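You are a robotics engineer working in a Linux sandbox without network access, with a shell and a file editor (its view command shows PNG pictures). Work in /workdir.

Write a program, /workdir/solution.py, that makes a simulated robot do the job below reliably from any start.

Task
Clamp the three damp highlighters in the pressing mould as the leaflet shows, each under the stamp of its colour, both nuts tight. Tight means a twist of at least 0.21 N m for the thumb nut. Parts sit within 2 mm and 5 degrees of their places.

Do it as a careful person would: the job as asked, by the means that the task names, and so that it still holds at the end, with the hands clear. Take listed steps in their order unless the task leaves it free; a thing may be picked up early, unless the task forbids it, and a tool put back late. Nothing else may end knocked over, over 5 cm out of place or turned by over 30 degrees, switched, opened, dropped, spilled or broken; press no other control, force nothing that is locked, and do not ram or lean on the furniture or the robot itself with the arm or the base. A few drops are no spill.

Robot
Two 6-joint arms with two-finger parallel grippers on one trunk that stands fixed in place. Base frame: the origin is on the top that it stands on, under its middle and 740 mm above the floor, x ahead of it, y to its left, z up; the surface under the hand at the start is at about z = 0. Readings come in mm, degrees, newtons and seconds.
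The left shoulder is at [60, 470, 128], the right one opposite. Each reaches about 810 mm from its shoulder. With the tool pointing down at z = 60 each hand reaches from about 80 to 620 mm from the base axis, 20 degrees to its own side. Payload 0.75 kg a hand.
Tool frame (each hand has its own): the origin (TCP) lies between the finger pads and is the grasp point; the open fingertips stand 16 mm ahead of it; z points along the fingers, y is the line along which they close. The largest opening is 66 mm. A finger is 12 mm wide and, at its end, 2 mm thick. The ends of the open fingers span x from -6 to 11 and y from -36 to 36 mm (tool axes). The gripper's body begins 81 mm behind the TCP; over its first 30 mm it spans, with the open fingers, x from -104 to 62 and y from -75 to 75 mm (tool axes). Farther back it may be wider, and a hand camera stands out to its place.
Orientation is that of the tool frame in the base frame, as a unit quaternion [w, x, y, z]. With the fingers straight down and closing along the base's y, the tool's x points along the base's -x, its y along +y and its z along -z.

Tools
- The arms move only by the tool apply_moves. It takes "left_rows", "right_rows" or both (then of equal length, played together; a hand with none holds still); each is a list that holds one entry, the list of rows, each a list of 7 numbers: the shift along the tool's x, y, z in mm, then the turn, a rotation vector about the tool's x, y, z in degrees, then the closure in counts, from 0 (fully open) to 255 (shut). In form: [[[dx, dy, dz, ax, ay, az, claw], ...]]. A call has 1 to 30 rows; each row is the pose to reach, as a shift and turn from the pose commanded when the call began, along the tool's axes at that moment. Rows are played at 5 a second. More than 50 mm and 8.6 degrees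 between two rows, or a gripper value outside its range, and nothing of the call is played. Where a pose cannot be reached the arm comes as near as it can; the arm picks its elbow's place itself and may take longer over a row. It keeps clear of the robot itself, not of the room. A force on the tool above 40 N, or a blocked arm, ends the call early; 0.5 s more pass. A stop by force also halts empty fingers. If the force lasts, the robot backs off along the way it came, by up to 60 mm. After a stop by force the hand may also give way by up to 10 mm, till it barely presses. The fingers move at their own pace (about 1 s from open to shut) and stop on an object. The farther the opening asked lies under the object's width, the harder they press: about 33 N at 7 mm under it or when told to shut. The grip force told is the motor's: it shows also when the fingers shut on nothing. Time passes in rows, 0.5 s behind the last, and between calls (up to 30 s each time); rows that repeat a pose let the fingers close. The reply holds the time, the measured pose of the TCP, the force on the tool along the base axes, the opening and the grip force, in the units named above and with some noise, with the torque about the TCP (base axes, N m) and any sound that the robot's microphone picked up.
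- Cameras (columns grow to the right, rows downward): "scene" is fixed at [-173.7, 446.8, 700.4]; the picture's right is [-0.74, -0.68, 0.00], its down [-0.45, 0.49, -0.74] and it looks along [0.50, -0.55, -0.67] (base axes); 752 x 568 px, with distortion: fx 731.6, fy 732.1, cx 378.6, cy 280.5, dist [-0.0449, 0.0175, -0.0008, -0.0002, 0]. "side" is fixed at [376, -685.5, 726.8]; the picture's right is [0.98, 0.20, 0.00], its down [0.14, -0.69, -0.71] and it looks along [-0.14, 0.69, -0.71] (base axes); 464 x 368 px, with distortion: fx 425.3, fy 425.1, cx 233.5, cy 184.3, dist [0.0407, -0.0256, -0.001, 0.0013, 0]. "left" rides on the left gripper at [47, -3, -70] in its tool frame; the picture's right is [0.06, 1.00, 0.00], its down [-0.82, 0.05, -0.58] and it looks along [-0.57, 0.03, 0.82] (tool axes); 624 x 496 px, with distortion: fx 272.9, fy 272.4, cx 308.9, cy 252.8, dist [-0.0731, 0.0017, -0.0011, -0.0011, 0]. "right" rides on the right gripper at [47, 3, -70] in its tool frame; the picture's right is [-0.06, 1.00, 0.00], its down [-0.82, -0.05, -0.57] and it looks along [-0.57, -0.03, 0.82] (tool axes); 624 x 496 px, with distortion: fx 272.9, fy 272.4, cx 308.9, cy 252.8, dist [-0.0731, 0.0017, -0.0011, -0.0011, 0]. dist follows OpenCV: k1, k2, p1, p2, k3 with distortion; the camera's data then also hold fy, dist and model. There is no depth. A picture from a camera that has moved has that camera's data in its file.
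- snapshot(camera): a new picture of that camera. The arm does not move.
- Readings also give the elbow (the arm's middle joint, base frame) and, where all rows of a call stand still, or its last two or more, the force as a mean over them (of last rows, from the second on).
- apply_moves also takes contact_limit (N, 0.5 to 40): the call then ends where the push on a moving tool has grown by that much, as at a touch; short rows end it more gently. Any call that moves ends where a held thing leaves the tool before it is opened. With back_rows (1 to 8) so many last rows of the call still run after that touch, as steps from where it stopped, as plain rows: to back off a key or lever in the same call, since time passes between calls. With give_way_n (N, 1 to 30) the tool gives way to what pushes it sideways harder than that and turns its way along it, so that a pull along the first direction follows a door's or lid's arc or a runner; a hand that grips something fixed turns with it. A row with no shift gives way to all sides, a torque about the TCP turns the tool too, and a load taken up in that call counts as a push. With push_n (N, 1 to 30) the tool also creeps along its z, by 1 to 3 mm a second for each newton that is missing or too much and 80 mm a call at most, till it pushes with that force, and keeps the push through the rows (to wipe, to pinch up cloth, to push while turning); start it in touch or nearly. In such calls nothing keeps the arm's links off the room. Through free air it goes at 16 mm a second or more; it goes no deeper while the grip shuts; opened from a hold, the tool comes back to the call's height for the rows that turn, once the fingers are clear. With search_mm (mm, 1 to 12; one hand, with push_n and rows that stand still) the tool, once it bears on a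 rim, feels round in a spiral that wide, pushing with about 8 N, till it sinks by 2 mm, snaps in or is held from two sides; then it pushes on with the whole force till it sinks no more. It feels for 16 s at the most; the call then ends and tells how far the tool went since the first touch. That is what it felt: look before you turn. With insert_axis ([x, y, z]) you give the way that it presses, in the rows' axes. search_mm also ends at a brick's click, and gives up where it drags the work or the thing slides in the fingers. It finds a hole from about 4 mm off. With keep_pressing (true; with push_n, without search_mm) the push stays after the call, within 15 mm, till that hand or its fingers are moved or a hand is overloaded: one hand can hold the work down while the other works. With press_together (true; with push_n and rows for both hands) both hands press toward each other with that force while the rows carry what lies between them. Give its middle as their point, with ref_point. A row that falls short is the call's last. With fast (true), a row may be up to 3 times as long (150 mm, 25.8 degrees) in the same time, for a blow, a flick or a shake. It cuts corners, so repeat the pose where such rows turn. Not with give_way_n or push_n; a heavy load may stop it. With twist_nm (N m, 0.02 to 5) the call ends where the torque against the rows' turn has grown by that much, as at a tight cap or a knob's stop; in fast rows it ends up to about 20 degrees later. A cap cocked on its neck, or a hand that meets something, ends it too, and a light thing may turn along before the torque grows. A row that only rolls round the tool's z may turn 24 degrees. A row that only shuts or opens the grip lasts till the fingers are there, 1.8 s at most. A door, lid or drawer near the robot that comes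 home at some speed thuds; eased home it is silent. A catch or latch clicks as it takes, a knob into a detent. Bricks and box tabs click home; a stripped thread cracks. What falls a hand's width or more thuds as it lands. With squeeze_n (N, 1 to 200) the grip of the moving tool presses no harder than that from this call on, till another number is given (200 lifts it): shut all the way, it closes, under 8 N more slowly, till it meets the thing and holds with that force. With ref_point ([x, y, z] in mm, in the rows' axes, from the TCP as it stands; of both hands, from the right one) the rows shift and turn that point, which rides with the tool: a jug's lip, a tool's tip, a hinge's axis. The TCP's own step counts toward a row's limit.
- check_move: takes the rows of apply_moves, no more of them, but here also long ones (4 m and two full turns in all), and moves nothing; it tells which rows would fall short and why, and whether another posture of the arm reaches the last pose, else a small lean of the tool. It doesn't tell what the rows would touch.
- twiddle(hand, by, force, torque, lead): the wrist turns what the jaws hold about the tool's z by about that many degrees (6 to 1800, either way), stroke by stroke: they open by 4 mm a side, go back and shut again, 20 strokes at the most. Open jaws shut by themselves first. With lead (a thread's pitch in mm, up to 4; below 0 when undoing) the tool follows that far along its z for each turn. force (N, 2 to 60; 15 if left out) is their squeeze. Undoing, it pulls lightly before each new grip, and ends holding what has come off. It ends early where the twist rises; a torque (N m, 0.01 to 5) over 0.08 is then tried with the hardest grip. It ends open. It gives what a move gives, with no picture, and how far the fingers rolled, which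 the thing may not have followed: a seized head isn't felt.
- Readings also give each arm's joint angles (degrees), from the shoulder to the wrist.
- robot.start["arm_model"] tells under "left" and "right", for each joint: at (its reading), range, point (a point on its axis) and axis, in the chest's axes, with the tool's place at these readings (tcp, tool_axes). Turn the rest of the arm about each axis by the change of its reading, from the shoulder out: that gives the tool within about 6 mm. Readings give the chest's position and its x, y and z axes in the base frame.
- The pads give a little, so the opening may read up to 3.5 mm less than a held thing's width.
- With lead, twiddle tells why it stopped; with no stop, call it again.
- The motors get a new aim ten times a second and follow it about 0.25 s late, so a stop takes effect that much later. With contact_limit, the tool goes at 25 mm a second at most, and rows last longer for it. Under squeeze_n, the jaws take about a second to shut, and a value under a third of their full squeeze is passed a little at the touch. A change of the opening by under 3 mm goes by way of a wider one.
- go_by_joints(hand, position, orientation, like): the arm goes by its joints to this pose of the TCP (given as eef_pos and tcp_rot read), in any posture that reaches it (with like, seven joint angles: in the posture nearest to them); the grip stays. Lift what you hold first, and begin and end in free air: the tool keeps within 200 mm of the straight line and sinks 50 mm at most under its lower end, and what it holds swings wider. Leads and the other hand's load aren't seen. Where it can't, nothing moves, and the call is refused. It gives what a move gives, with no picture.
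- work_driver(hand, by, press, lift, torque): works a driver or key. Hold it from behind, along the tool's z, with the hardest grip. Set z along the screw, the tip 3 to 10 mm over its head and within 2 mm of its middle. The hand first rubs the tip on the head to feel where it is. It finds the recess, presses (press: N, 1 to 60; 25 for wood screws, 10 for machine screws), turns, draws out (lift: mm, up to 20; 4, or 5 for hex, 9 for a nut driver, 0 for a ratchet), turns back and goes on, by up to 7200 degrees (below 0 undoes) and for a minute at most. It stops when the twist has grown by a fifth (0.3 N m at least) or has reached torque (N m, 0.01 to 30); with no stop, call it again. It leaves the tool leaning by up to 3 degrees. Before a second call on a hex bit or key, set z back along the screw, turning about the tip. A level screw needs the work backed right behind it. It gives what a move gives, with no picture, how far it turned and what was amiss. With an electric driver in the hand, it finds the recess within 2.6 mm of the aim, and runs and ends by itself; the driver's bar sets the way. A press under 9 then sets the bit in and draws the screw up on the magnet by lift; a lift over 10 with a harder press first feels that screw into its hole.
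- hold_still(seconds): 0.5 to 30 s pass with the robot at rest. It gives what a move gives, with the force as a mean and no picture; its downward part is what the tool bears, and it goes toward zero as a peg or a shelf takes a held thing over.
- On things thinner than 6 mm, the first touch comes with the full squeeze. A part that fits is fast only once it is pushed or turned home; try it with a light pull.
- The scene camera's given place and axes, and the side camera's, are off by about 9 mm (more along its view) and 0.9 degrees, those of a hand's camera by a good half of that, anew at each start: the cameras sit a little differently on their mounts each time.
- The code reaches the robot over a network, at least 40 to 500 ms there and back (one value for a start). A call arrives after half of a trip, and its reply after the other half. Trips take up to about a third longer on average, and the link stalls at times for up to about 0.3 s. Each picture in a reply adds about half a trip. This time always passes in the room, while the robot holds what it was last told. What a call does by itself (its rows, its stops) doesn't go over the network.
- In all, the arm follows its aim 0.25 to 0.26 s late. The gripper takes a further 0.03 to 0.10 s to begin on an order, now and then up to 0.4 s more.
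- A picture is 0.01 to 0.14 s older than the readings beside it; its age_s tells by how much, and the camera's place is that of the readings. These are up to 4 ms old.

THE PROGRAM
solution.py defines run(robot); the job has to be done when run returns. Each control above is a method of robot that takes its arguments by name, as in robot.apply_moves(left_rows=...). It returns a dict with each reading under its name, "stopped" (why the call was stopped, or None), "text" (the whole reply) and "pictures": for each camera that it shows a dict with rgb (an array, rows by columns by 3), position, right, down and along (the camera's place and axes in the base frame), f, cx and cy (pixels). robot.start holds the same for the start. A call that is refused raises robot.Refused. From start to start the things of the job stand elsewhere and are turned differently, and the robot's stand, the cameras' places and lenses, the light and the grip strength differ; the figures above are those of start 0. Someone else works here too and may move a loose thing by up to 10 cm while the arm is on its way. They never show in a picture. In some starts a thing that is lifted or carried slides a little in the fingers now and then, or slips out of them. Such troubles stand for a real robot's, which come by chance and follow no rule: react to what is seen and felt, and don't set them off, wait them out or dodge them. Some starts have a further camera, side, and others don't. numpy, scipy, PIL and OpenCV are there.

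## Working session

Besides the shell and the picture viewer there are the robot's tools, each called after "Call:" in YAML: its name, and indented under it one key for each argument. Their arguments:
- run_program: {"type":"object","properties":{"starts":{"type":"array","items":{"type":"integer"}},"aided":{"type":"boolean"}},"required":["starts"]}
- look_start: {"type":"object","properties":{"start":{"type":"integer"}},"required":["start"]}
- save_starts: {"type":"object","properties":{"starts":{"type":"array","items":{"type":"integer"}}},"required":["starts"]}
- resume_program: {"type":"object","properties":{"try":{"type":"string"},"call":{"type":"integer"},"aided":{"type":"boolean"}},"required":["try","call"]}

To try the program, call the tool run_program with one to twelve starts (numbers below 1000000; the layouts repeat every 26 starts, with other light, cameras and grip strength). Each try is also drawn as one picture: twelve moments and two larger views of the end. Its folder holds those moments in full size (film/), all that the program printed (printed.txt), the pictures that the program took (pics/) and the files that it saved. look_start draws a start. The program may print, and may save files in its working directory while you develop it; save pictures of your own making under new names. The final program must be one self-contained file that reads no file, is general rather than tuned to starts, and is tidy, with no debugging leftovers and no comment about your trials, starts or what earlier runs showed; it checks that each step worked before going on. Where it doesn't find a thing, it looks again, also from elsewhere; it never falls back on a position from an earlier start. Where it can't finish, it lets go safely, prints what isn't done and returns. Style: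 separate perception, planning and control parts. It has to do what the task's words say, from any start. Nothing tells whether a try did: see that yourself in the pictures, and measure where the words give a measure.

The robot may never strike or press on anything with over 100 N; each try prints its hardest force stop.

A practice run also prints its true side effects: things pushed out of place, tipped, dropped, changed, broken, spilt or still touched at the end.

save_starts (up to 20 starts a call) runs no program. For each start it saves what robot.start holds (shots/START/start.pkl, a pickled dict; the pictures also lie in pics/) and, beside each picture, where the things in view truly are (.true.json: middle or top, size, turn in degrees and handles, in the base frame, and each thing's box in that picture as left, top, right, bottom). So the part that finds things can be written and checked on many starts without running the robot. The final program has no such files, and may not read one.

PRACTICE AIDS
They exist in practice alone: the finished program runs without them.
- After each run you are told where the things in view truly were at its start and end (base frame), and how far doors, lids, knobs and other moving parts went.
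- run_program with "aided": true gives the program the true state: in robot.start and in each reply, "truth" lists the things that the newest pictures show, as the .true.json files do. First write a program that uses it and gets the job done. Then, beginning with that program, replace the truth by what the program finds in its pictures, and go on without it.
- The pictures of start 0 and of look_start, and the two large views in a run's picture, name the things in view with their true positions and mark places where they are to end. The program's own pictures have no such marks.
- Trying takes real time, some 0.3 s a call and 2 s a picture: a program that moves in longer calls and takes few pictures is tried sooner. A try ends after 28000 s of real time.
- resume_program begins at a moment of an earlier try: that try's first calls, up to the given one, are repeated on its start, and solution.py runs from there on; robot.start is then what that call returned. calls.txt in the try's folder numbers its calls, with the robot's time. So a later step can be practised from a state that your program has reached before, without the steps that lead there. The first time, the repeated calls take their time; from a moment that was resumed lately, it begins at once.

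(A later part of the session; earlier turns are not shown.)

Call:
run_program:
  starts: [1,2,6,13,15,21,23,24]
  aided: true

```text
start 1: the program ran to its end; ended at 42 s after 29 calls; force stops 0; side effects: none; picture: runs/007_start1/film.png
truly, at the start (base frame, mm): damp gold pan middle [430.0, 168.0, 19.0], turned 90.0 degrees; gold stamp middle [250.0, 71.0, 24.0], turned 71.0 degrees; damp rose pan middle [270.0, 168.0, 19.0], turned 90.0 degrees; rose stamp middle [337.0, -330.0, 16.0], turned -73.0 degrees; damp bronze pan middle [350.0, 168.0, 19.0], turned 90.0 degrees; bronze stamp middle [477.0, -304.0, 21.0], turned -150.0 degrees; guide plate middle [472.0, -97.0, 14.0], turned 88.0 degrees; clamp bar middle [139.0, 60.0, 5.0], turned 82.0 degrees; thumb nut middle [200.0, -195.0, 10.0], turned -120.0 degrees; thumb nut middle [267.0, -169.0, 17.0], turned 70.0 degrees; mould base middle [345.0, -10.0, 46.0], turned -90.0 degrees; grey work board middle [350.0, -10.0, 8.0], turned -90.0 degrees; mould leaflet middle [615.0, -10.0, 133.0], turned -90.0 degrees; white wash cloth middle [305.0, -442.0, 19.0]
truly, at the end (base frame, mm): damp gold pan middle [430.0, 168.0, 19.0], turned 90.0 degrees; gold stamp middle [250.0, 71.0, 24.0], turned 71.0 degrees; damp rose pan middle [270.0, 168.0, 19.0], turned 90.0 degrees; rose stamp middle [337.0, -330.0, 16.0], turned -73.0 degrees; damp bronze pan middle [350.0, 168.0, 19.0], turned 90.0 degrees; bronze stamp middle [477.0, -304.0, 21.0], turned -150.0 degrees; guide plate middle [472.0, -97.0, 14.0], turned 88.0 degrees; clamp bar middle [139.0, 60.0, 5.0], turned 82.0 degrees; thumb nut middle [200.0, -195.0, 10.0], turned -120.0 degrees; thumb nut middle [267.0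, -169.0, 17.0], turned 70.0 degrees; mould base middle [345.0, -10.0, 46.0], turned -90.0 degrees; grey work board middle [350.0, -10.0, 8.0], turned -90.0 degrees; white wash cloth middle [305.0, -442.0, 19.0]; mould leaflet middle [615.0, -10.0, 133.0], turned -90.0 degrees; white tray middle [125.0, -662.0, 18.0], turned -90.0 degrees

start 2: the program ran to its end; ended at 43 s after 29 calls; force stops 0; side effects: none; picture: runs/007_start2/film.png
truly, at the start (base frame, mm): damp gold pan middle [430.0, 118.0, 19.0], turned 90.0 degrees; gold stamp middle [166.0, -29.0, 16.0], turned 177.0 degrees; damp rose pan middle [270.0, 118.0, 19.0], turned 90.0 degrees; rose stamp middle [359.0, -356.0, 20.0], turned 135.0 degrees; damp bronze pan middle [350.0, 118.0, 19.0], turned 90.0 degrees; bronze stamp middle [325.0, -250.0, 24.0], turned -48.0 degrees; guide plate middle [450.0, -60.0, 14.0], turned -90.0 degrees; clamp bar middle [245.0, -60.0, 13.0], turned -90.0 degrees; thumb nut middle [156.0, -107.0, 9.0], turned 9.0 degrees; thumb nut middle [148.0, -287.0, 9.0], turned -85.0 degrees; mould base middle [345.0, -60.0, 46.0], turned -90.0 degrees; grey work board middle [350.0, -60.0, 8.0], turned -90.0 degrees; mould leaflet middle [605.0, -47.0, 133.0], turned -89.0 degrees; white wash cloth middle [305.0, -492.0, 19.0]
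truly, at the end (base frame, mm): damp gold pan middle [430.0, 118.0, 19.0], turned 90.0 degrees; gold stamp middle [166.0, -29.0, 16.0], turned 177.0 degrees; damp rose pan middle [270.0, 118.0, 19.0], turned 90.0 degrees; rose stamp middle [359.0, -356.0, 20.0], turned 135.0 degrees; damp bronze pan middle [350.0, 118.0, 19.0], turned 90.0 degrees; bronze stamp middle [325.0, -250.0, 24.0], turned -48.0 degrees; guide plate middle [450.0, -60.0, 14.0], turned -90.0 degrees; clamp bar middle [245.0, -60.0, 13.0], turned -90.0 degrees; thumb nut middle [156.0, -107.0, 9.0], turned 9.0 degrees; thumb nut middle [148.0, -287.0, 9.0], turned -85.0 degrees; mould base middle [345.0, -60.0, 46.0], turned -90.0 degrees; grey work board middle [350.0, -60.0, 8.0], turned -90.0 degrees; mould leaflet middle [605.0, -47.0, 133.0], turned -89.0 degrees; white wash cloth middle [305.0, -492.0, 19.0]

start 6: the program ran to its end; ended at 43 s after 29 calls; force stops 0; side effects: none; picture: runs/007_start6/film.png
truly, at the start (base frame, mm): damp gold pan middle [380.0, 168.0, 19.0], turned 90.0 degrees; gold stamp middle [231.0, -321.0, 16.0], turned -39.0 degrees; damp rose pan middle [220.0, 168.0, 19.0], turned 90.0 degrees; rose stamp middle [337.0, -200.0, 24.0], turned -2.0 degrees; damp bronze pan middle [300.0, 168.0, 19.0], turned 90.0 degrees; bronze stamp middle [90.0, 3.0, 16.0], turned 122.0 degrees; guide plate middle [400.0, -10.0, 14.0], turned -90.0 degrees; clamp bar middle [133.0, -149.0, 11.0], turned 22.0 degrees; thumb nut middle [436.0, -149.0, 17.0], turned 94.0 degrees; thumb nut middle [199.0, -234.0, 17.0], turned -174.0 degrees; mould base middle [295.0, -10.0, 46.0], turned -90.0 degrees; grey work board middle [300.0, -10.0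, 8.0], turned -90.0 degrees; mould leaflet middle [565.0, -10.0, 133.0], turned -90.0 degrees; white wash cloth middle [255.0, -442.0, 19.0]
truly, at the end (base frame, mm): damp gold pan middle [380.0, 168.0, 19.0], turned 90.0 degrees; gold stamp middle [231.0, -321.0, 16.0], turned -39.0 degrees; damp rose pan middle [220.0, 168.0, 19.0], turned 90.0 degrees; rose stamp middle [337.0, -200.0, 24.0], turned -2.0 degrees; damp bronze pan middle [300.0, 168.0, 19.0], turned 90.0 degrees; bronze stamp middle [90.0, 3.0, 16.0], turned 122.0 degrees; guide plate middle [400.0, -10.0, 14.0], turned -90.0 degrees; clamp bar middle [133.0, -149.0, 11.0], turned 22.0 degrees; thumb nut middle [436.0, -149.0, 17.0], turned 94.0 degrees; thumb nut middle [199.0, -234.0, 17.0], turned -174.0 degrees; mould base middle [295.0, -10.0, 46.0], turned -90.0 degrees; grey work board middle [300.0, -10.0, 8.0], turned -90.0 degrees; white wash cloth middle [255.0, -442.0, 19.0]; mould leaflet middle [565.0, -10.0, 133.0], turned -90.0 degrees

start 13: the program ran to its end; ended at 37 s after 29 calls; force stops 0; side effects: none; picture: runs/007_start13/film.png
truly, at the start (base frame, mm): damp gold pan middle [380.0, 168.0, 19.0], turned 90.0 degrees; gold stamp middle [339.0, -224.0, 24.0], turned -32.0 degrees; damp rose pan middle [220.0, 168.0, 19.0], turned 90.0 degrees; rose stamp middle [140.0, -163.0, 20.0], turned -43.0 degrees; damp bronze pan middle [300.0, 168.0, 19.0], turned 90.0 degrees; bronze stamp middle [151.0, -243.0, 22.0], turned 166.0 degrees; guide plate middle [412.0, 12.0, 14.0], turned 82.0 degrees; clamp bar middle [153.0, 109.0, 10.0], turned -89.0 degrees; thumb nut middle [350.0, -352.0, 9.0], turned -15.0 degrees; thumb nut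 middle [431.0, -247.0, 17.0], turned -176.0 degrees; mould base middle [295.0, -10.0, 46.0], turned -90.0 degrees; grey work board middle [300.0, -10.0, 8.0], turned -90.0 degrees; mould leaflet middle [565.0, -10.0, 133.0], turned -90.0 degrees; white wash cloth middle [255.0, -442.0, 19.0]
truly, at the end (base frame, mm): damp gold pan middle [380.0, 168.0, 19.0], turned 90.0 degrees; gold stamp middle [339.0, -224.0, 24.0], turned -32.0 degrees; damp rose pan middle [220.0, 168.0, 19.0], turned 90.0 degrees; rose stamp middle [140.0, -163.0, 20.0], turned -43.0 degrees; damp bronze pan middle [300.0, 168.0, 19.0], turned 90.0 degrees; bronze stamp middle [151.0, -243.0, 22.0], turned 166.0 degrees; guide plate middle [412.0, 12.0, 14.0], turned 82.0 degrees; clamp bar middle [153.0, 109.0, 10.0], turned -89.0 degrees; thumb nut middle [350.0, -352.0, 9.0], turned -15.0 degrees; thumb nut middle [431.0, -247.0, 17.0], turned -176.0 degrees; mould base middle [295.0, -10.0, 46.0], turned -90.0 degrees; grey work board middle [300.0, -10.0, 8.0], turned -90.0 degrees; white wash cloth middle [255.0, -442.0, 19.0]; mould leaflet middle [565.0, -10.0, 133.0], turned -90.0 degrees; white tray middle [75.0, -662.0, 18.0], turned -90.0 degrees

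start 15: the program ran to its end; ended at 38 s after 29 calls; force stops 0; side effects: none; picture: runs/007_start15/film.png
truly, at the start (base frame, mm): damp gold pan middle [430.0, 118.0, 19.0], turned 90.0 degrees; gold stamp middle [289.0, -349.0, 22.0], turned -34.0 degrees; damp rose pan middle [270.0, 118.0, 19.0], turned 90.0 degrees; rose stamp middle [341.0, -226.0, 24.0], turned -36.0 degrees; damp bronze pan middle [350.0, 118.0, 19.0], turned 90.0 degrees; bronze stamp middle [134.0, -95.0, 16.0], turned 6.0 degrees; guide plate middle [450.0, -60.0, 14.0], turned -90.0 degrees; clamp bar middle [245.0, -60.0, 13.0], turned -90.0 degrees; thumb nut middle [213.0, -238.0, 17.0], turned 105.0 degrees; thumb nut middle [360.0, -385.0, 9.0], turned -20.0 degrees; mould base middle [345.0, -60.0, 46.0], turned -90.0 degrees; grey work board middle [350.0, -60.0, 8.0], turned -90.0 degrees; mould leaflet middle [608.0, -55.0, 133.0], turned -91.0 degrees
truly, at the end (base frame, mm): damp gold pan middle [430.0, 118.0, 19.0], turned 90.0 degrees; gold stamp middle [289.0, -349.0, 22.0], turned -34.0 degrees; damp rose pan middle [270.0, 118.0, 19.0], turned 90.0 degrees; rose stamp middle [341.0, -226.0, 24.0], turned -36.0 degrees; damp bronze pan middle [350.0, 118.0, 19.0], turned 90.0 degrees; bronze stamp middle [134.0, -95.0, 16.0], turned 6.0 degrees; guide plate middle [450.0, -60.0, 14.0], turned -90.0 degrees; clamp bar middle [245.0, -60.0, 13.0], turned -90.0 degrees; thumb nut middle [213.0, -238.0, 17.0], turned 105.0 degrees; thumb nut middle [360.0, -385.0, 9.0], turned -20.0 degrees; mould base middle [345.0, -60.0, 46.0], turned -90.0 degrees; grey work board middle [350.0, -60.0, 8.0], turned -90.0 degrees; mould leaflet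 middle [608.0, -55.0, 133.0], turned -91.0 degrees; white wash cloth middle [305.0, -492.0, 19.0]

start 21: the program ran to its end; ended at 38 s after 29 calls; force stops 0; side effects: none; picture: runs/007_start21/film.png
truly, at the start (base frame, mm): damp gold pan middle [380.0, 118.0, 19.0], turned 90.0 degrees; gold stamp middle [170.0, -371.0, 16.0], turned -158.0 degrees; damp rose pan middle [220.0, 118.0, 19.0], turned 90.0 degrees; rose stamp middle [372.0, -420.0, 16.0], turned 99.0 degrees; damp bronze pan middle [300.0, 118.0, 19.0], turned 90.0 degrees; bronze stamp middle [367.0, -207.0, 24.0], turned -30.0 degrees; guide plate middle [116.0, 92.0, 10.0], turned -79.0 degrees; clamp bar middle [195.0, -60.0, 13.0], turned -90.0 degrees; thumb nut middle [305.0, -375.0, 9.0], turned 25.0 degrees; thumb nut middle [410.0, -120.0, 17.0], turned -159.0 degrees; mould base middle [295.0, -60.0, 46.0], turned -90.0 degrees; grey work board middle [300.0, -60.0, 8.0], turned -90.0 degrees; mould leaflet middle [561.0, -91.0, 133.0], turned -89.0 degrees; white wash cloth middle [255.0, -492.0, 19.0]
truly, at the end (base frame, mm): damp gold pan middle [380.0, 118.0, 19.0], turned 90.0 degrees; gold stamp middle [170.0, -371.0, 16.0], turned -158.0 degrees; damp rose pan middle [220.0, 118.0, 19.0], turned 90.0 degrees; rose stamp middle [372.0, -420.0, 16.0], turned 99.0 degrees; damp bronze pan middle [300.0, 118.0, 19.0], turned 90.0 degrees; bronze stamp middle [367.0, -207.0, 24.0], turned -30.0 degrees; guide plate middle [116.0, 92.0, 10.0], turned -79.0 degrees; clamp bar middle [195.0, -60.0, 13.0], turned -90.0 degrees; thumb nut middle [305.0, -375.0, 9.0], turned 25.0 degrees; thumb nut middle [410.0, -120.0, 17.0], turned -159.0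 degrees; mould base middle [295.0, -60.0, 46.0], turned -90.0 degrees; grey work board middle [300.0, -60.0, 8.0], turned -90.0 degrees; white wash cloth middle [255.0, -492.0, 19.0]; mould leaflet middle [561.0, -91.0, 133.0], turned -89.0 degrees

start 23: the program ran to its end; ended at 33 s after 25 calls; force stops 0; side effects: none; picture: runs/007_start23/film.png
truly, at the start (base frame, mm): damp gold pan middle [430.0, 168.0, 19.0], turned 90.0 degrees; gold stamp middle [265.0, -18.0, 24.0], turned 104.0 degrees; damp rose pan middle [270.0, 168.0, 19.0], turned 90.0 degrees; rose stamp middle [499.0, -259.0, 21.0], turned -85.0 degrees; damp bronze pan middle [350.0, 168.0, 19.0], turned 90.0 degrees; bronze stamp middle [202.0, 108.0, 22.0], turned 17.0 degrees; guide plate middle [450.0, -10.0, 14.0], turned -90.0 degrees; clamp bar middle [260.0, -315.0, 5.0], turned 179.0 degrees; thumb nut middle [413.0, -346.0, 9.0], turned 72.0 degrees; thumb nut middle [223.0, -83.0, 17.0], turned 50.0 degrees; mould base middle [345.0, -10.0, 46.0], turned -90.0 degrees; grey work board middle [350.0, -10.0, 8.0], turned -90.0 degrees; mould leaflet middle [609.0, 8.0, 133.0], turned -90.0 degrees; white wash cloth middle [305.0, -442.0, 19.0]
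truly, at the end (base frame, mm): damp gold pan middle [430.0, 168.0, 19.0], turned 90.0 degrees; gold stamp middle [265.0, -18.0, 24.0], turned 104.0 degrees; damp rose pan middle [270.0, 168.0, 19.0], turned 90.0 degrees; rose stamp middle [499.0, -259.0, 21.0], turned -85.0 degrees; damp bronze pan middle [350.0, 168.0, 19.0], turned 90.0 degrees; bronze stamp middle [202.0, 108.0, 22.0], turned 17.0 degrees; guide plate middle [450.0, -10.0, 14.0], turned -90.0 degrees; clamp bar middle [260.0, -315.0, 5.0], turned 179.0 degrees; thumb nut middle [413.0, -346.0, 9.0], turned 72.0 degrees; thumb nut middle [223.0, -83.0, 17.0], turned 50.0 degrees; mould base middle [345.0, -10.0, 46.0], turned -90.0 degrees; grey work board middle [350.0, -10.0, 8.0], turned -90.0 degrees; white wash cloth middle [305.0, -442.0, 19.0]; mould leaflet middle [609.0, 8.0, 133.0], turned -90.0 degrees; white tray middle [125.0, -662.0, 18.0], turned -90.0 degrees

start 24: the program ran to its end; ended at 43 s after 29 calls; force stops 0; side effects: none; picture: runs/007_start24/film.png
truly, at the start (base frame, mm): damp gold pan middle [380.0, 168.0, 19.0], turned 90.0 degrees; gold stamp middle [201.0, -165.0, 24.0], turned -109.0 degrees; damp rose pan middle [220.0, 168.0, 19.0], turned 90.0 degrees; rose stamp middle [248.0, -313.0, 16.0], turned 111.0 degrees; damp bronze pan middle [300.0, 168.0, 19.0], turned 90.0 degrees; bronze stamp middle [411.0, -168.0, 24.0], turned 164.0 degrees; guide plate middle [400.0, -10.0, 14.0], turned -90.0 degrees; clamp bar middle [387.0, 255.0, 13.0], turned -5.0 degrees; thumb nut middle [313.0, -210.0, 17.0], turned -6.0 degrees; thumb nut middle [371.0, -344.0, 9.0], turned -160.0 degrees; mould base middle [295.0, -10.0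, 46.0], turned -90.0 degrees; grey work board middle [300.0, -10.0, 8.0], turned -90.0 degrees; mould leaflet middle [565.0, -10.0, 133.0], turned -90.0 degrees; white wash cloth middle [255.0, -442.0, 19.0]
truly, at the end (base frame, mm): damp gold pan middle [380.0, 168.0, 19.0], turned 90.0 degrees; gold stamp middle [201.0, -165.0, 24.0], turned -109.0 degrees; damp rose pan middle [220.0, 168.0, 19.0], turned 90.0 degrees; rose stamp middle [248.0, -313.0, 16.0], turned 111.0 degrees; damp bronze pan middle [300.0, 168.0, 19.0], turned 90.0 degrees; bronze stamp middle [411.0, -168.0, 24.0], turned 164.0 degrees; guide plate middle [400.0, -10.0, 14.0], turned -90.0 degrees; clamp bar middle [387.0, 255.0, 13.0], turned -5.0 degrees; thumb nut middle [313.0, -210.0, 17.0], turned -6.0 degrees; thumb nut middle [371.0, -344.0, 9.0], turned -160.0 degrees; mould base middle [295.0, -10.0, 46.0], turned -90.0 degrees; grey work board middle [300.0, -10.0, 8.0], turned -90.0 degrees; white wash cloth middle [255.0, -442.0, 19.0]; mould leaflet middle [565.0, -10.0, 133.0], turned -90.0 degrees
```

```bash
cd /workdir; ls -la --time-style=full-iso runs/007*/survey.pkl
```

```text
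-rw-r--r-- 1 agent agent 14825248 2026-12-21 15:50:25.232596935 +0000 runs/007_start1/survey.pkl
-rw-r--r-- 1 agent agent 14825225 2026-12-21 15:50:03.132596173 +0000 runs/007_start13/survey.pkl
-rw-r--r-- 1 agent agent 14825017 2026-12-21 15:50:03.604596189 +0000 runs/007_start15/survey.pkl
-rw-r--r-- 1 agent agent 14825228 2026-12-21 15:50:08.028596342 +0000 runs/007_start2/survey.pkl
-rw-r--r-- 1 agent agent 14825535 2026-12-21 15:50:22.604596844 +0000 runs/007_start21/survey.pkl
-rw-r--r-- 1 agent agent 13894382 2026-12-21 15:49:57.672595985 +0000 runs/007_start23/survey.pkl
-rw-r--r-- 1 agent agent 14825209 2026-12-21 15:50:25.064596929 +0000 runs/007_start24/survey.pkl
-rw-r--r-- 1 agent agent 14825219 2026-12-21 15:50:23.516596876 +0000 runs/007_start6/survey.pkl
```

```bash
cd /workdir; cat runs/007*/printed.txt; cd dev; python3 -c "
import pickle,numpy as np; from PIL import Image
rows=[]
for s in (1,6,21,24):
    L=pickle.load(open(f'../runs/007_start{s}/survey.pkl','rb'))['log']
    rows.append(np.hstack([L[i]['pic']['rgb'] for i in (0,2,1,3,7)]))
im=Image.fromarray(np.vstack(rows)); im.resize((int(im.size[0]*.64),int(im.size[1]*.64)),Image.LANCZOS).save('../pics/t1.png')
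"
```

```text
(no output)
```

View /workdir/pics/t1.png

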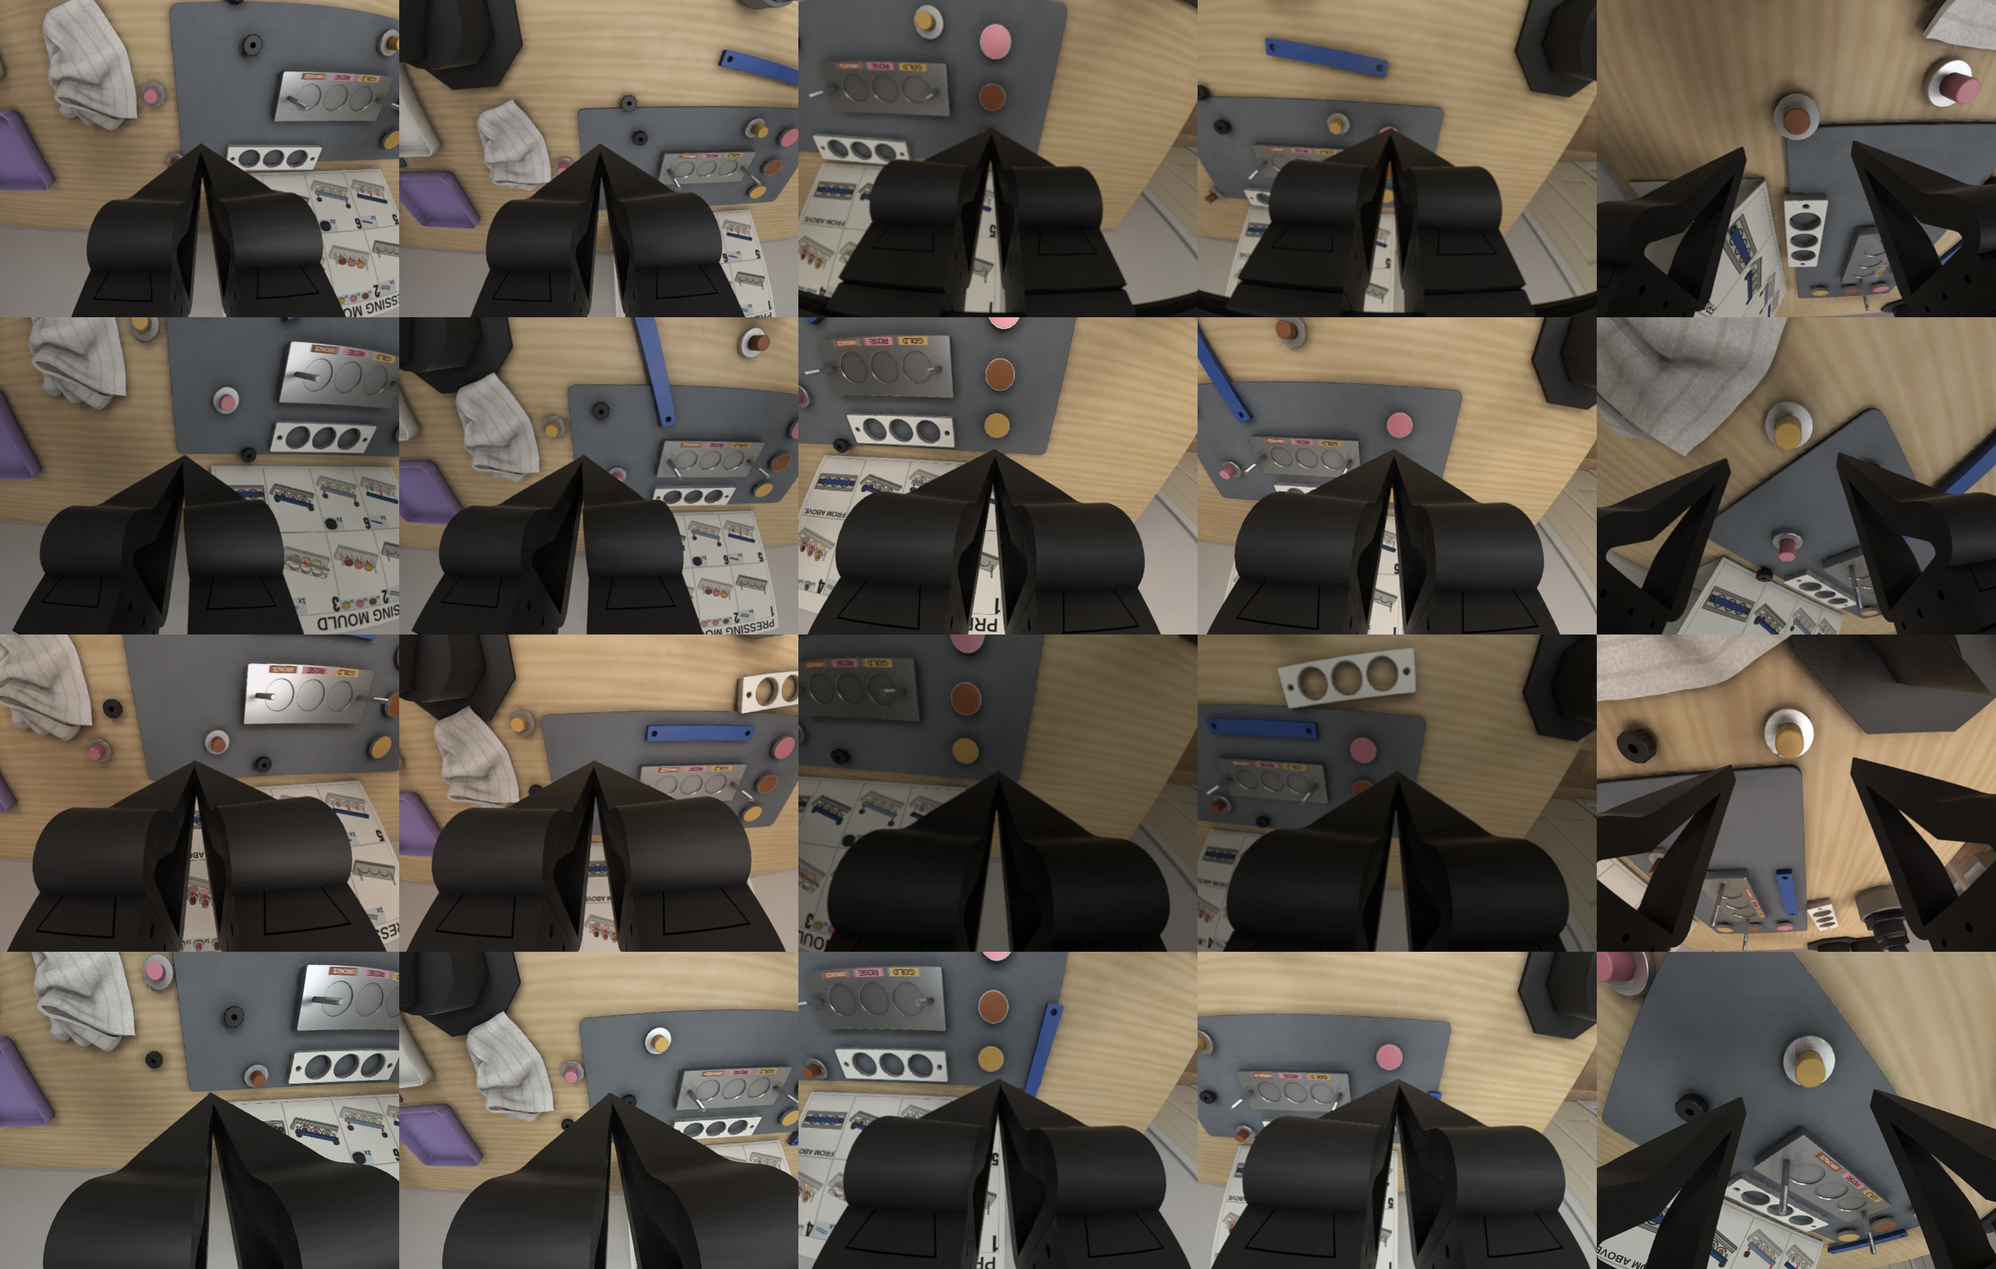

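```bash
cd /workdir/dev; python3 -c "
import pickle,numpy as np; from PIL import Image
for s in range(6):
    t=pickle.load(open(f'../shots/{s}/start.pkl','rb')); p=t['pictures']['right']; print(s,p['f'],p['cx'],p['cy'],p['dist'],p['rgb'].shape,t['pictures']['scene']['f'])
ims=[]
def crop(rgb,u,v,r,g=0.6): return np.array(Image.fromarray((255*(rgb/255)**g).astype('uint8')).crop((u-r,v-r,u+r,v+r)).resize((380,380),Image.BICUBIC))
R=lambda n:pickle.load(open(f'../runs/004_start0/{n}.pkl','rb'))['pic']['rgb']
ims=[crop(R('v19'),311,182,55),crop(R('v20'),305,240,50),crop(R('v17'),303,258,62),crop(R('v32'),320,250,60),crop(R('v05'),315,430,55)]
for s in (1,2,6,13,21):
    L=pickle.load(open(f'../runs/007_start{s}/survey.pkl','rb'))['log']; ims.append(crop(L[8]['pic']['rgb'],305,160,70))
Image.fromarray(np.vstack([np.hstack(ims[:5]),np.hstack(ims[5:])])).save('../pics/t1.png')
"
```

```text
0 272.9 308.9 252.8 [-0.0731  0.0017 -0.0011 -0.0011  0.    ] (496, 624, 3) 731.6
1 272.9 308.9 252.8 [-0.0731  0.0017 -0.0011 -0.0011  0.    ] (496, 624, 3) 731.6
2 272.9 308.9 252.8 [-0.0731  0.0017 -0.0011 -0.0011  0.    ] (496, 624, 3) 731.6
3 272.9 308.9 252.8 [-0.0731  0.0017 -0.0011 -0.0011  0.    ] (496, 624, 3) 701.2
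4 272.9 308.9 252.8 [-0.0731  0.0017 -0.0011 -0.0011  0.    ] (496, 624, 3) 731.6
5 272.9 308.9 252.8 [-0.0731  0.0017 -0.0011 -0.0011  0.    ] (496, 624, 3) 731.6
```

View /workdir/pics/t1.png

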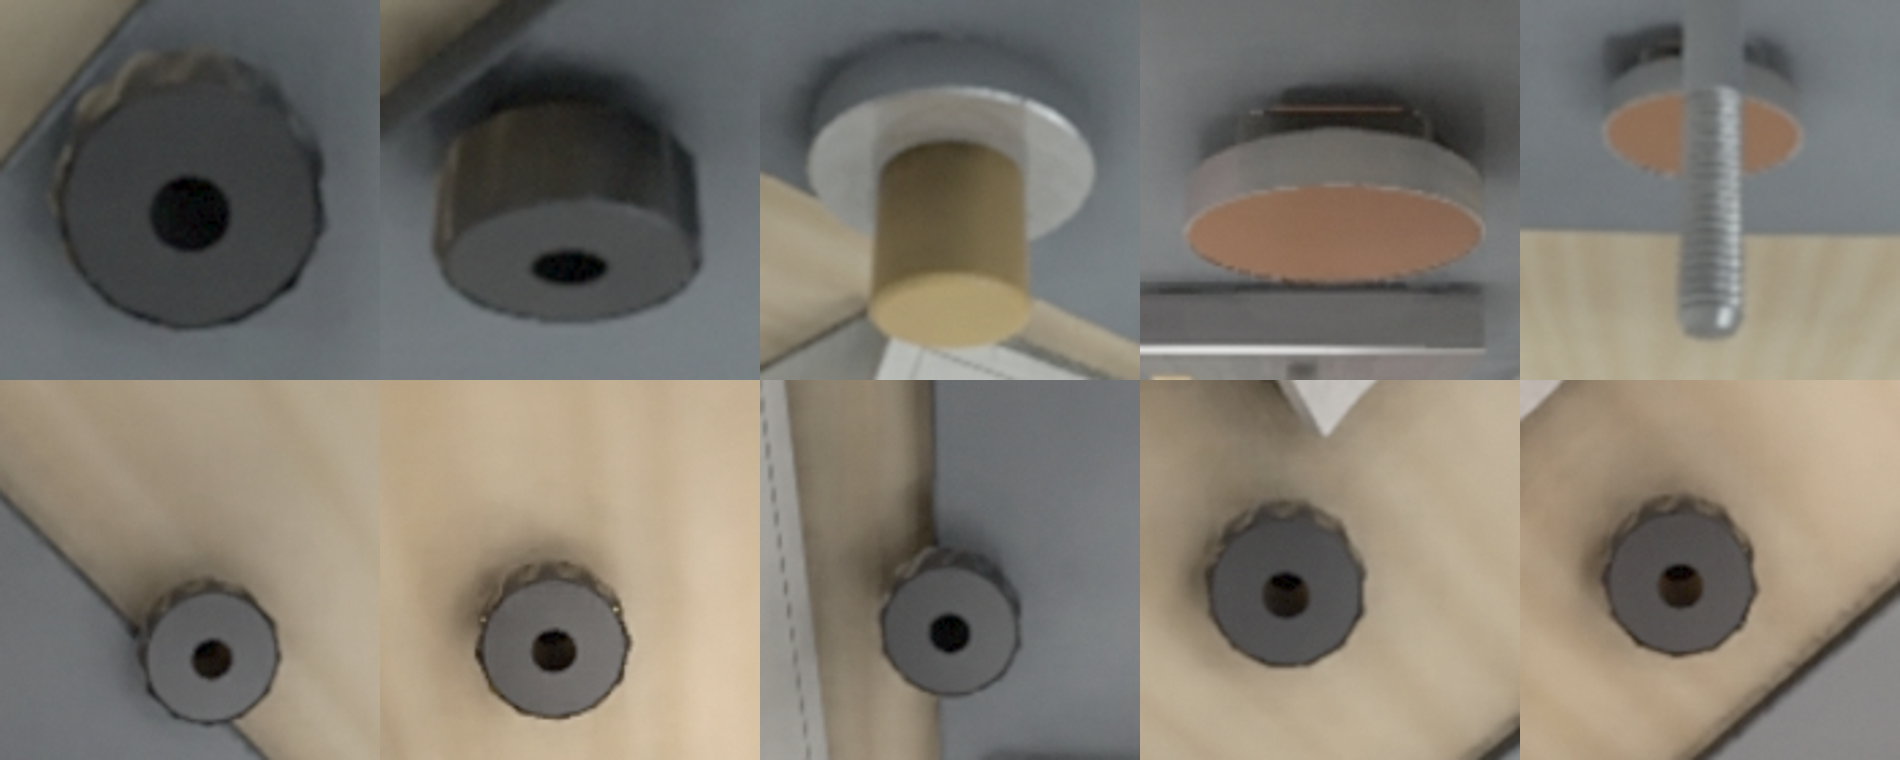

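```bash
cd /workdir && ls -la . src dev && cat src/a_geom.py
```

```text
.:
total 48
drwxr-xr-x  8 agent agent 4096 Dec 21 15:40 .
drwxr-xr-x 22 root  root  4096 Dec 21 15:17 ..
drwxr-xr-x  2 agent agent 4096 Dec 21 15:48 dev
-rw-r--r--  1 agent agent  519 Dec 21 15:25 mont.py
drwxr-xr-x  2 agent agent 4096 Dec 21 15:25 pics
drwxr-xr-x 15 agent agent 4096 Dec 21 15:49 runs
drwxr-xr-x 28 agent agent 4096 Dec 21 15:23 shots
-rw-r--r--  1 agent agent  432 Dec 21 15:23 show.py
-rw-r--r--  1 agent agent 7765 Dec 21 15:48 solution.py
drwxr-xr-x  2 agent agent 4096 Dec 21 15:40 src
drwxr-xr-x  3 agent agent 4096 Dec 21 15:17 start0

dev:
total 68
drwxr-xr-x 2 agent agent 4096 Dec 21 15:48 .
drwxr-xr-x 8 agent agent 4096 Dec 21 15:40 ..
-rw-r--r-- 1 agent agent 2465 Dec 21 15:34 ba0.pkl
-rw-r--r-- 1 agent agent 4802 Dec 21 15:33 ba0.py
-rw-r--r-- 1 agent agent 2700 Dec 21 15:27 base.py
-rw-r--r-- 1 agent agent  981 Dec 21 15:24 e1.py
-rw-r--r-- 1 agent agent 1897 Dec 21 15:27 e2.py
-rw-r--r-- 1 agent agent 1781 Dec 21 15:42 e3.py
-rw-r--r-- 1 agent agent 2455 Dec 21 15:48 e4.py
-rw-r--r-- 1 agent agent 1546 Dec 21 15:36 fr0.py
-rw-r--r-- 1 agent agent 1013 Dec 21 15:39 g0.py
-rw-r--r-- 1 agent agent 2602 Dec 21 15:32 geo.py
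-rw-r--r-- 1 agent agent 1782 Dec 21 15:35 kin0.py
-rw-r--r-- 1 agent agent 2153 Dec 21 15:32 model0.py
-rw-r--r-- 1 agent agent  628 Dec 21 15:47 plot.py
-rw-r--r-- 1 agent agent  812 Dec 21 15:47 t.py

src:
total 16
drwxr-xr-x 2 agent agent 4096 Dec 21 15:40 .
drwxr-xr-x 8 agent agent 4096 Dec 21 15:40 ..
-rw-r--r-- 1 agent agent 5310 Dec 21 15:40 a_geom.py
"""Clamps three highlighter pans in the pressing mould.

Order of work, as on the leaflet: pans, guide plate, stamps, clamp bar, thumb nuts.
Lengths are in millimetres and angles in degrees; a pose is a 4 x 4 matrix.
"""
import itertools

import cv2
import numpy as np
from scipy import ndimage
from scipy.spatial import cKDTree

# --------------------------------------------------------------------------------------
# Geometry
# --------------------------------------------------------------------------------------

RAD = np.pi / 180
UP = np.array([0.0, 0.0, 1.0])


def unit(v):
    return v / np.maximum(np.linalg.norm(v, axis=-1, keepdims=True), 1e-12)


def wrap(angle, period=360.0):
    return (angle + period / 2) % period - period / 2


def rotation(vector):
    """The matrix of a rotation vector."""
    return cv2.Rodrigues(np.asarray(vector, float) * RAD)[0]


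def rotation_vector(matrix):
    half = np.array([matrix[2, 1] - matrix[1, 2], matrix[0, 2] - matrix[2, 0],
                     matrix[1, 0] - matrix[0, 1]]) / 2
    cosine = (np.trace(matrix) - 1) / 2
    if cosine < -0.99:
        return cv2.Rodrigues(np.ascontiguousarray(matrix))[0].ravel() / RAD
    return unit(half) * np.arctan2(np.linalg.norm(half), cosine) / RAD


def pose(position=(0, 0, 0), turn=(0, 0, 0)):
    """A pose from a position and a rotation vector or matrix."""
    result = np.eye(4)
    result[:3, :3] = turn if np.ndim(turn) == 2 else rotation(turn)
    result[:3, 3] = position
    return result


def level_pose(x, y, z, yaw=0.0):
    return pose((x, y, z), (0, 0, yaw))


def quaternion_pose(position, quaternion):
    w, axis = quaternion[0], np.array(quaternion[1:], float)
    return pose(position, unit(axis) * 2 * np.arctan2(np.linalg.norm(axis), w) / RAD)


def inverse(frame):
    return pose(-frame[:3, :3].T @ frame[:3, 3], frame[:3, :3].T)


def transform(frame, points):
    return np.asarray(points, float) @ frame[:3, :3].T + frame[:3, 3]


def nudged(frame, change):
    """The pose shifted by change[:3] and turned about its origin by change[3:] (outer axes)."""
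    return pose(frame[:3, 3] + change[:3], rotation(change[3:]) @ frame[:3, :3])


def shifted(frame, x=0.0, y=0.0, z=0.0):
    return pose((x, y, z)) @ frame


def difference(goal, frame):
    """The change for which nudged(frame, change) is the goal."""
    return np.r_[goal[:3, 3] - frame[:3, 3], rotation_vector(goal[:3, :3] @ frame[:3, :3].T)]


def yaw_of(frame):
    return np.arctan2(frame[1, 0], frame[0, 0]) / RAD


def tilt_of(frame):
    return np.arccos(np.clip(frame[2, 2], -1, 1)) / RAD


def distance(first, second):
    return float(np.linalg.norm(first[:3, 3] - second[:3, 3]))


def box_corners(low, high):
    return np.array(list(itertools.product(*zip(low, high))), float)


class Kinematics:
    """The chain of one arm, as the motors' readings describe it."""

    def __init__(self, start, hand):
        model = start["arm_model"][hand]
        chest = pose(start["chest position"], np.array(start["chest axes"], float).T)
        self.used = [j for j, axis in enumerate(model["axis"]) if any(axis)]
        self.home = np.array(model["at"], float)[self.used]
        self.limits = np.array(model["range"], float)[self.used]
        self.axes = unit(np.array(model["axis"], float)[self.used]) @ chest[:3, :3].T
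        self.points = transform(chest, np.array(model["point"], float)[self.used])
        left, _, right = np.linalg.svd(np.array(model["tool_axes"], float).T)
        self.tool = chest @ pose(model["tcp"], left @ right)
        self.shoulder, elbow, wrist = self.points[[1, 2, 4]]
        self.length = np.linalg.norm(elbow - self.shoulder) + np.linalg.norm(wrist - elbow)
        self.wrist_in_tool = transform(inverse(self.tool), wrist)

    def chain(self, joints):
        """The tool's pose, and a point on each joint's axis with its direction."""
        turn, shift = np.eye(3), np.zeros(3)
        points, axes = np.empty((6, 3)), np.empty((6, 3))
        for j, (axis, point) in enumerate(zip(self.axes, self.points)):
            points[j], axes[j] = turn @ point + shift, turn @ axis
            turn = turn @ rotation(axis * (joints[j] - self.home[j]))
            shift = points[j] - turn @ point
        return pose(shift, turn) @ self.tool, points, axes

    def forward(self, joints):
        return self.chain(joints)[0]

    def jacobian(self, joints):
        tool, points, axes = self.chain(joints)
        return tool, np.vstack([np.cross(axes, tool[:3, 3] - points).T * RAD, axes.T])

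    def solve(self, goal, joints):
        """The joints near the given ones that bring the tool to the goal."""
        joints = np.array(joints, float)
        for _ in range(40):
            tool, jacobian = self.jacobian(joints)
            error = difference(goal, tool)
            step = np.linalg.solve(jacobian.T @ jacobian + 1e-4 * np.eye(6), jacobian.T @ error)
            largest = np.abs(step).max()
            joints += step * min(1.0, 20.0 / max(largest, 1e-9))
            if largest < 1e-3:
                break
        return joints

    def spare_reach(self, tool):
        """By how much the arm is short of being stretched straight at this tool pose."""
        return self.length - np.linalg.norm(transform(tool, self.wrist_in_tool) - self.shoulder)
```

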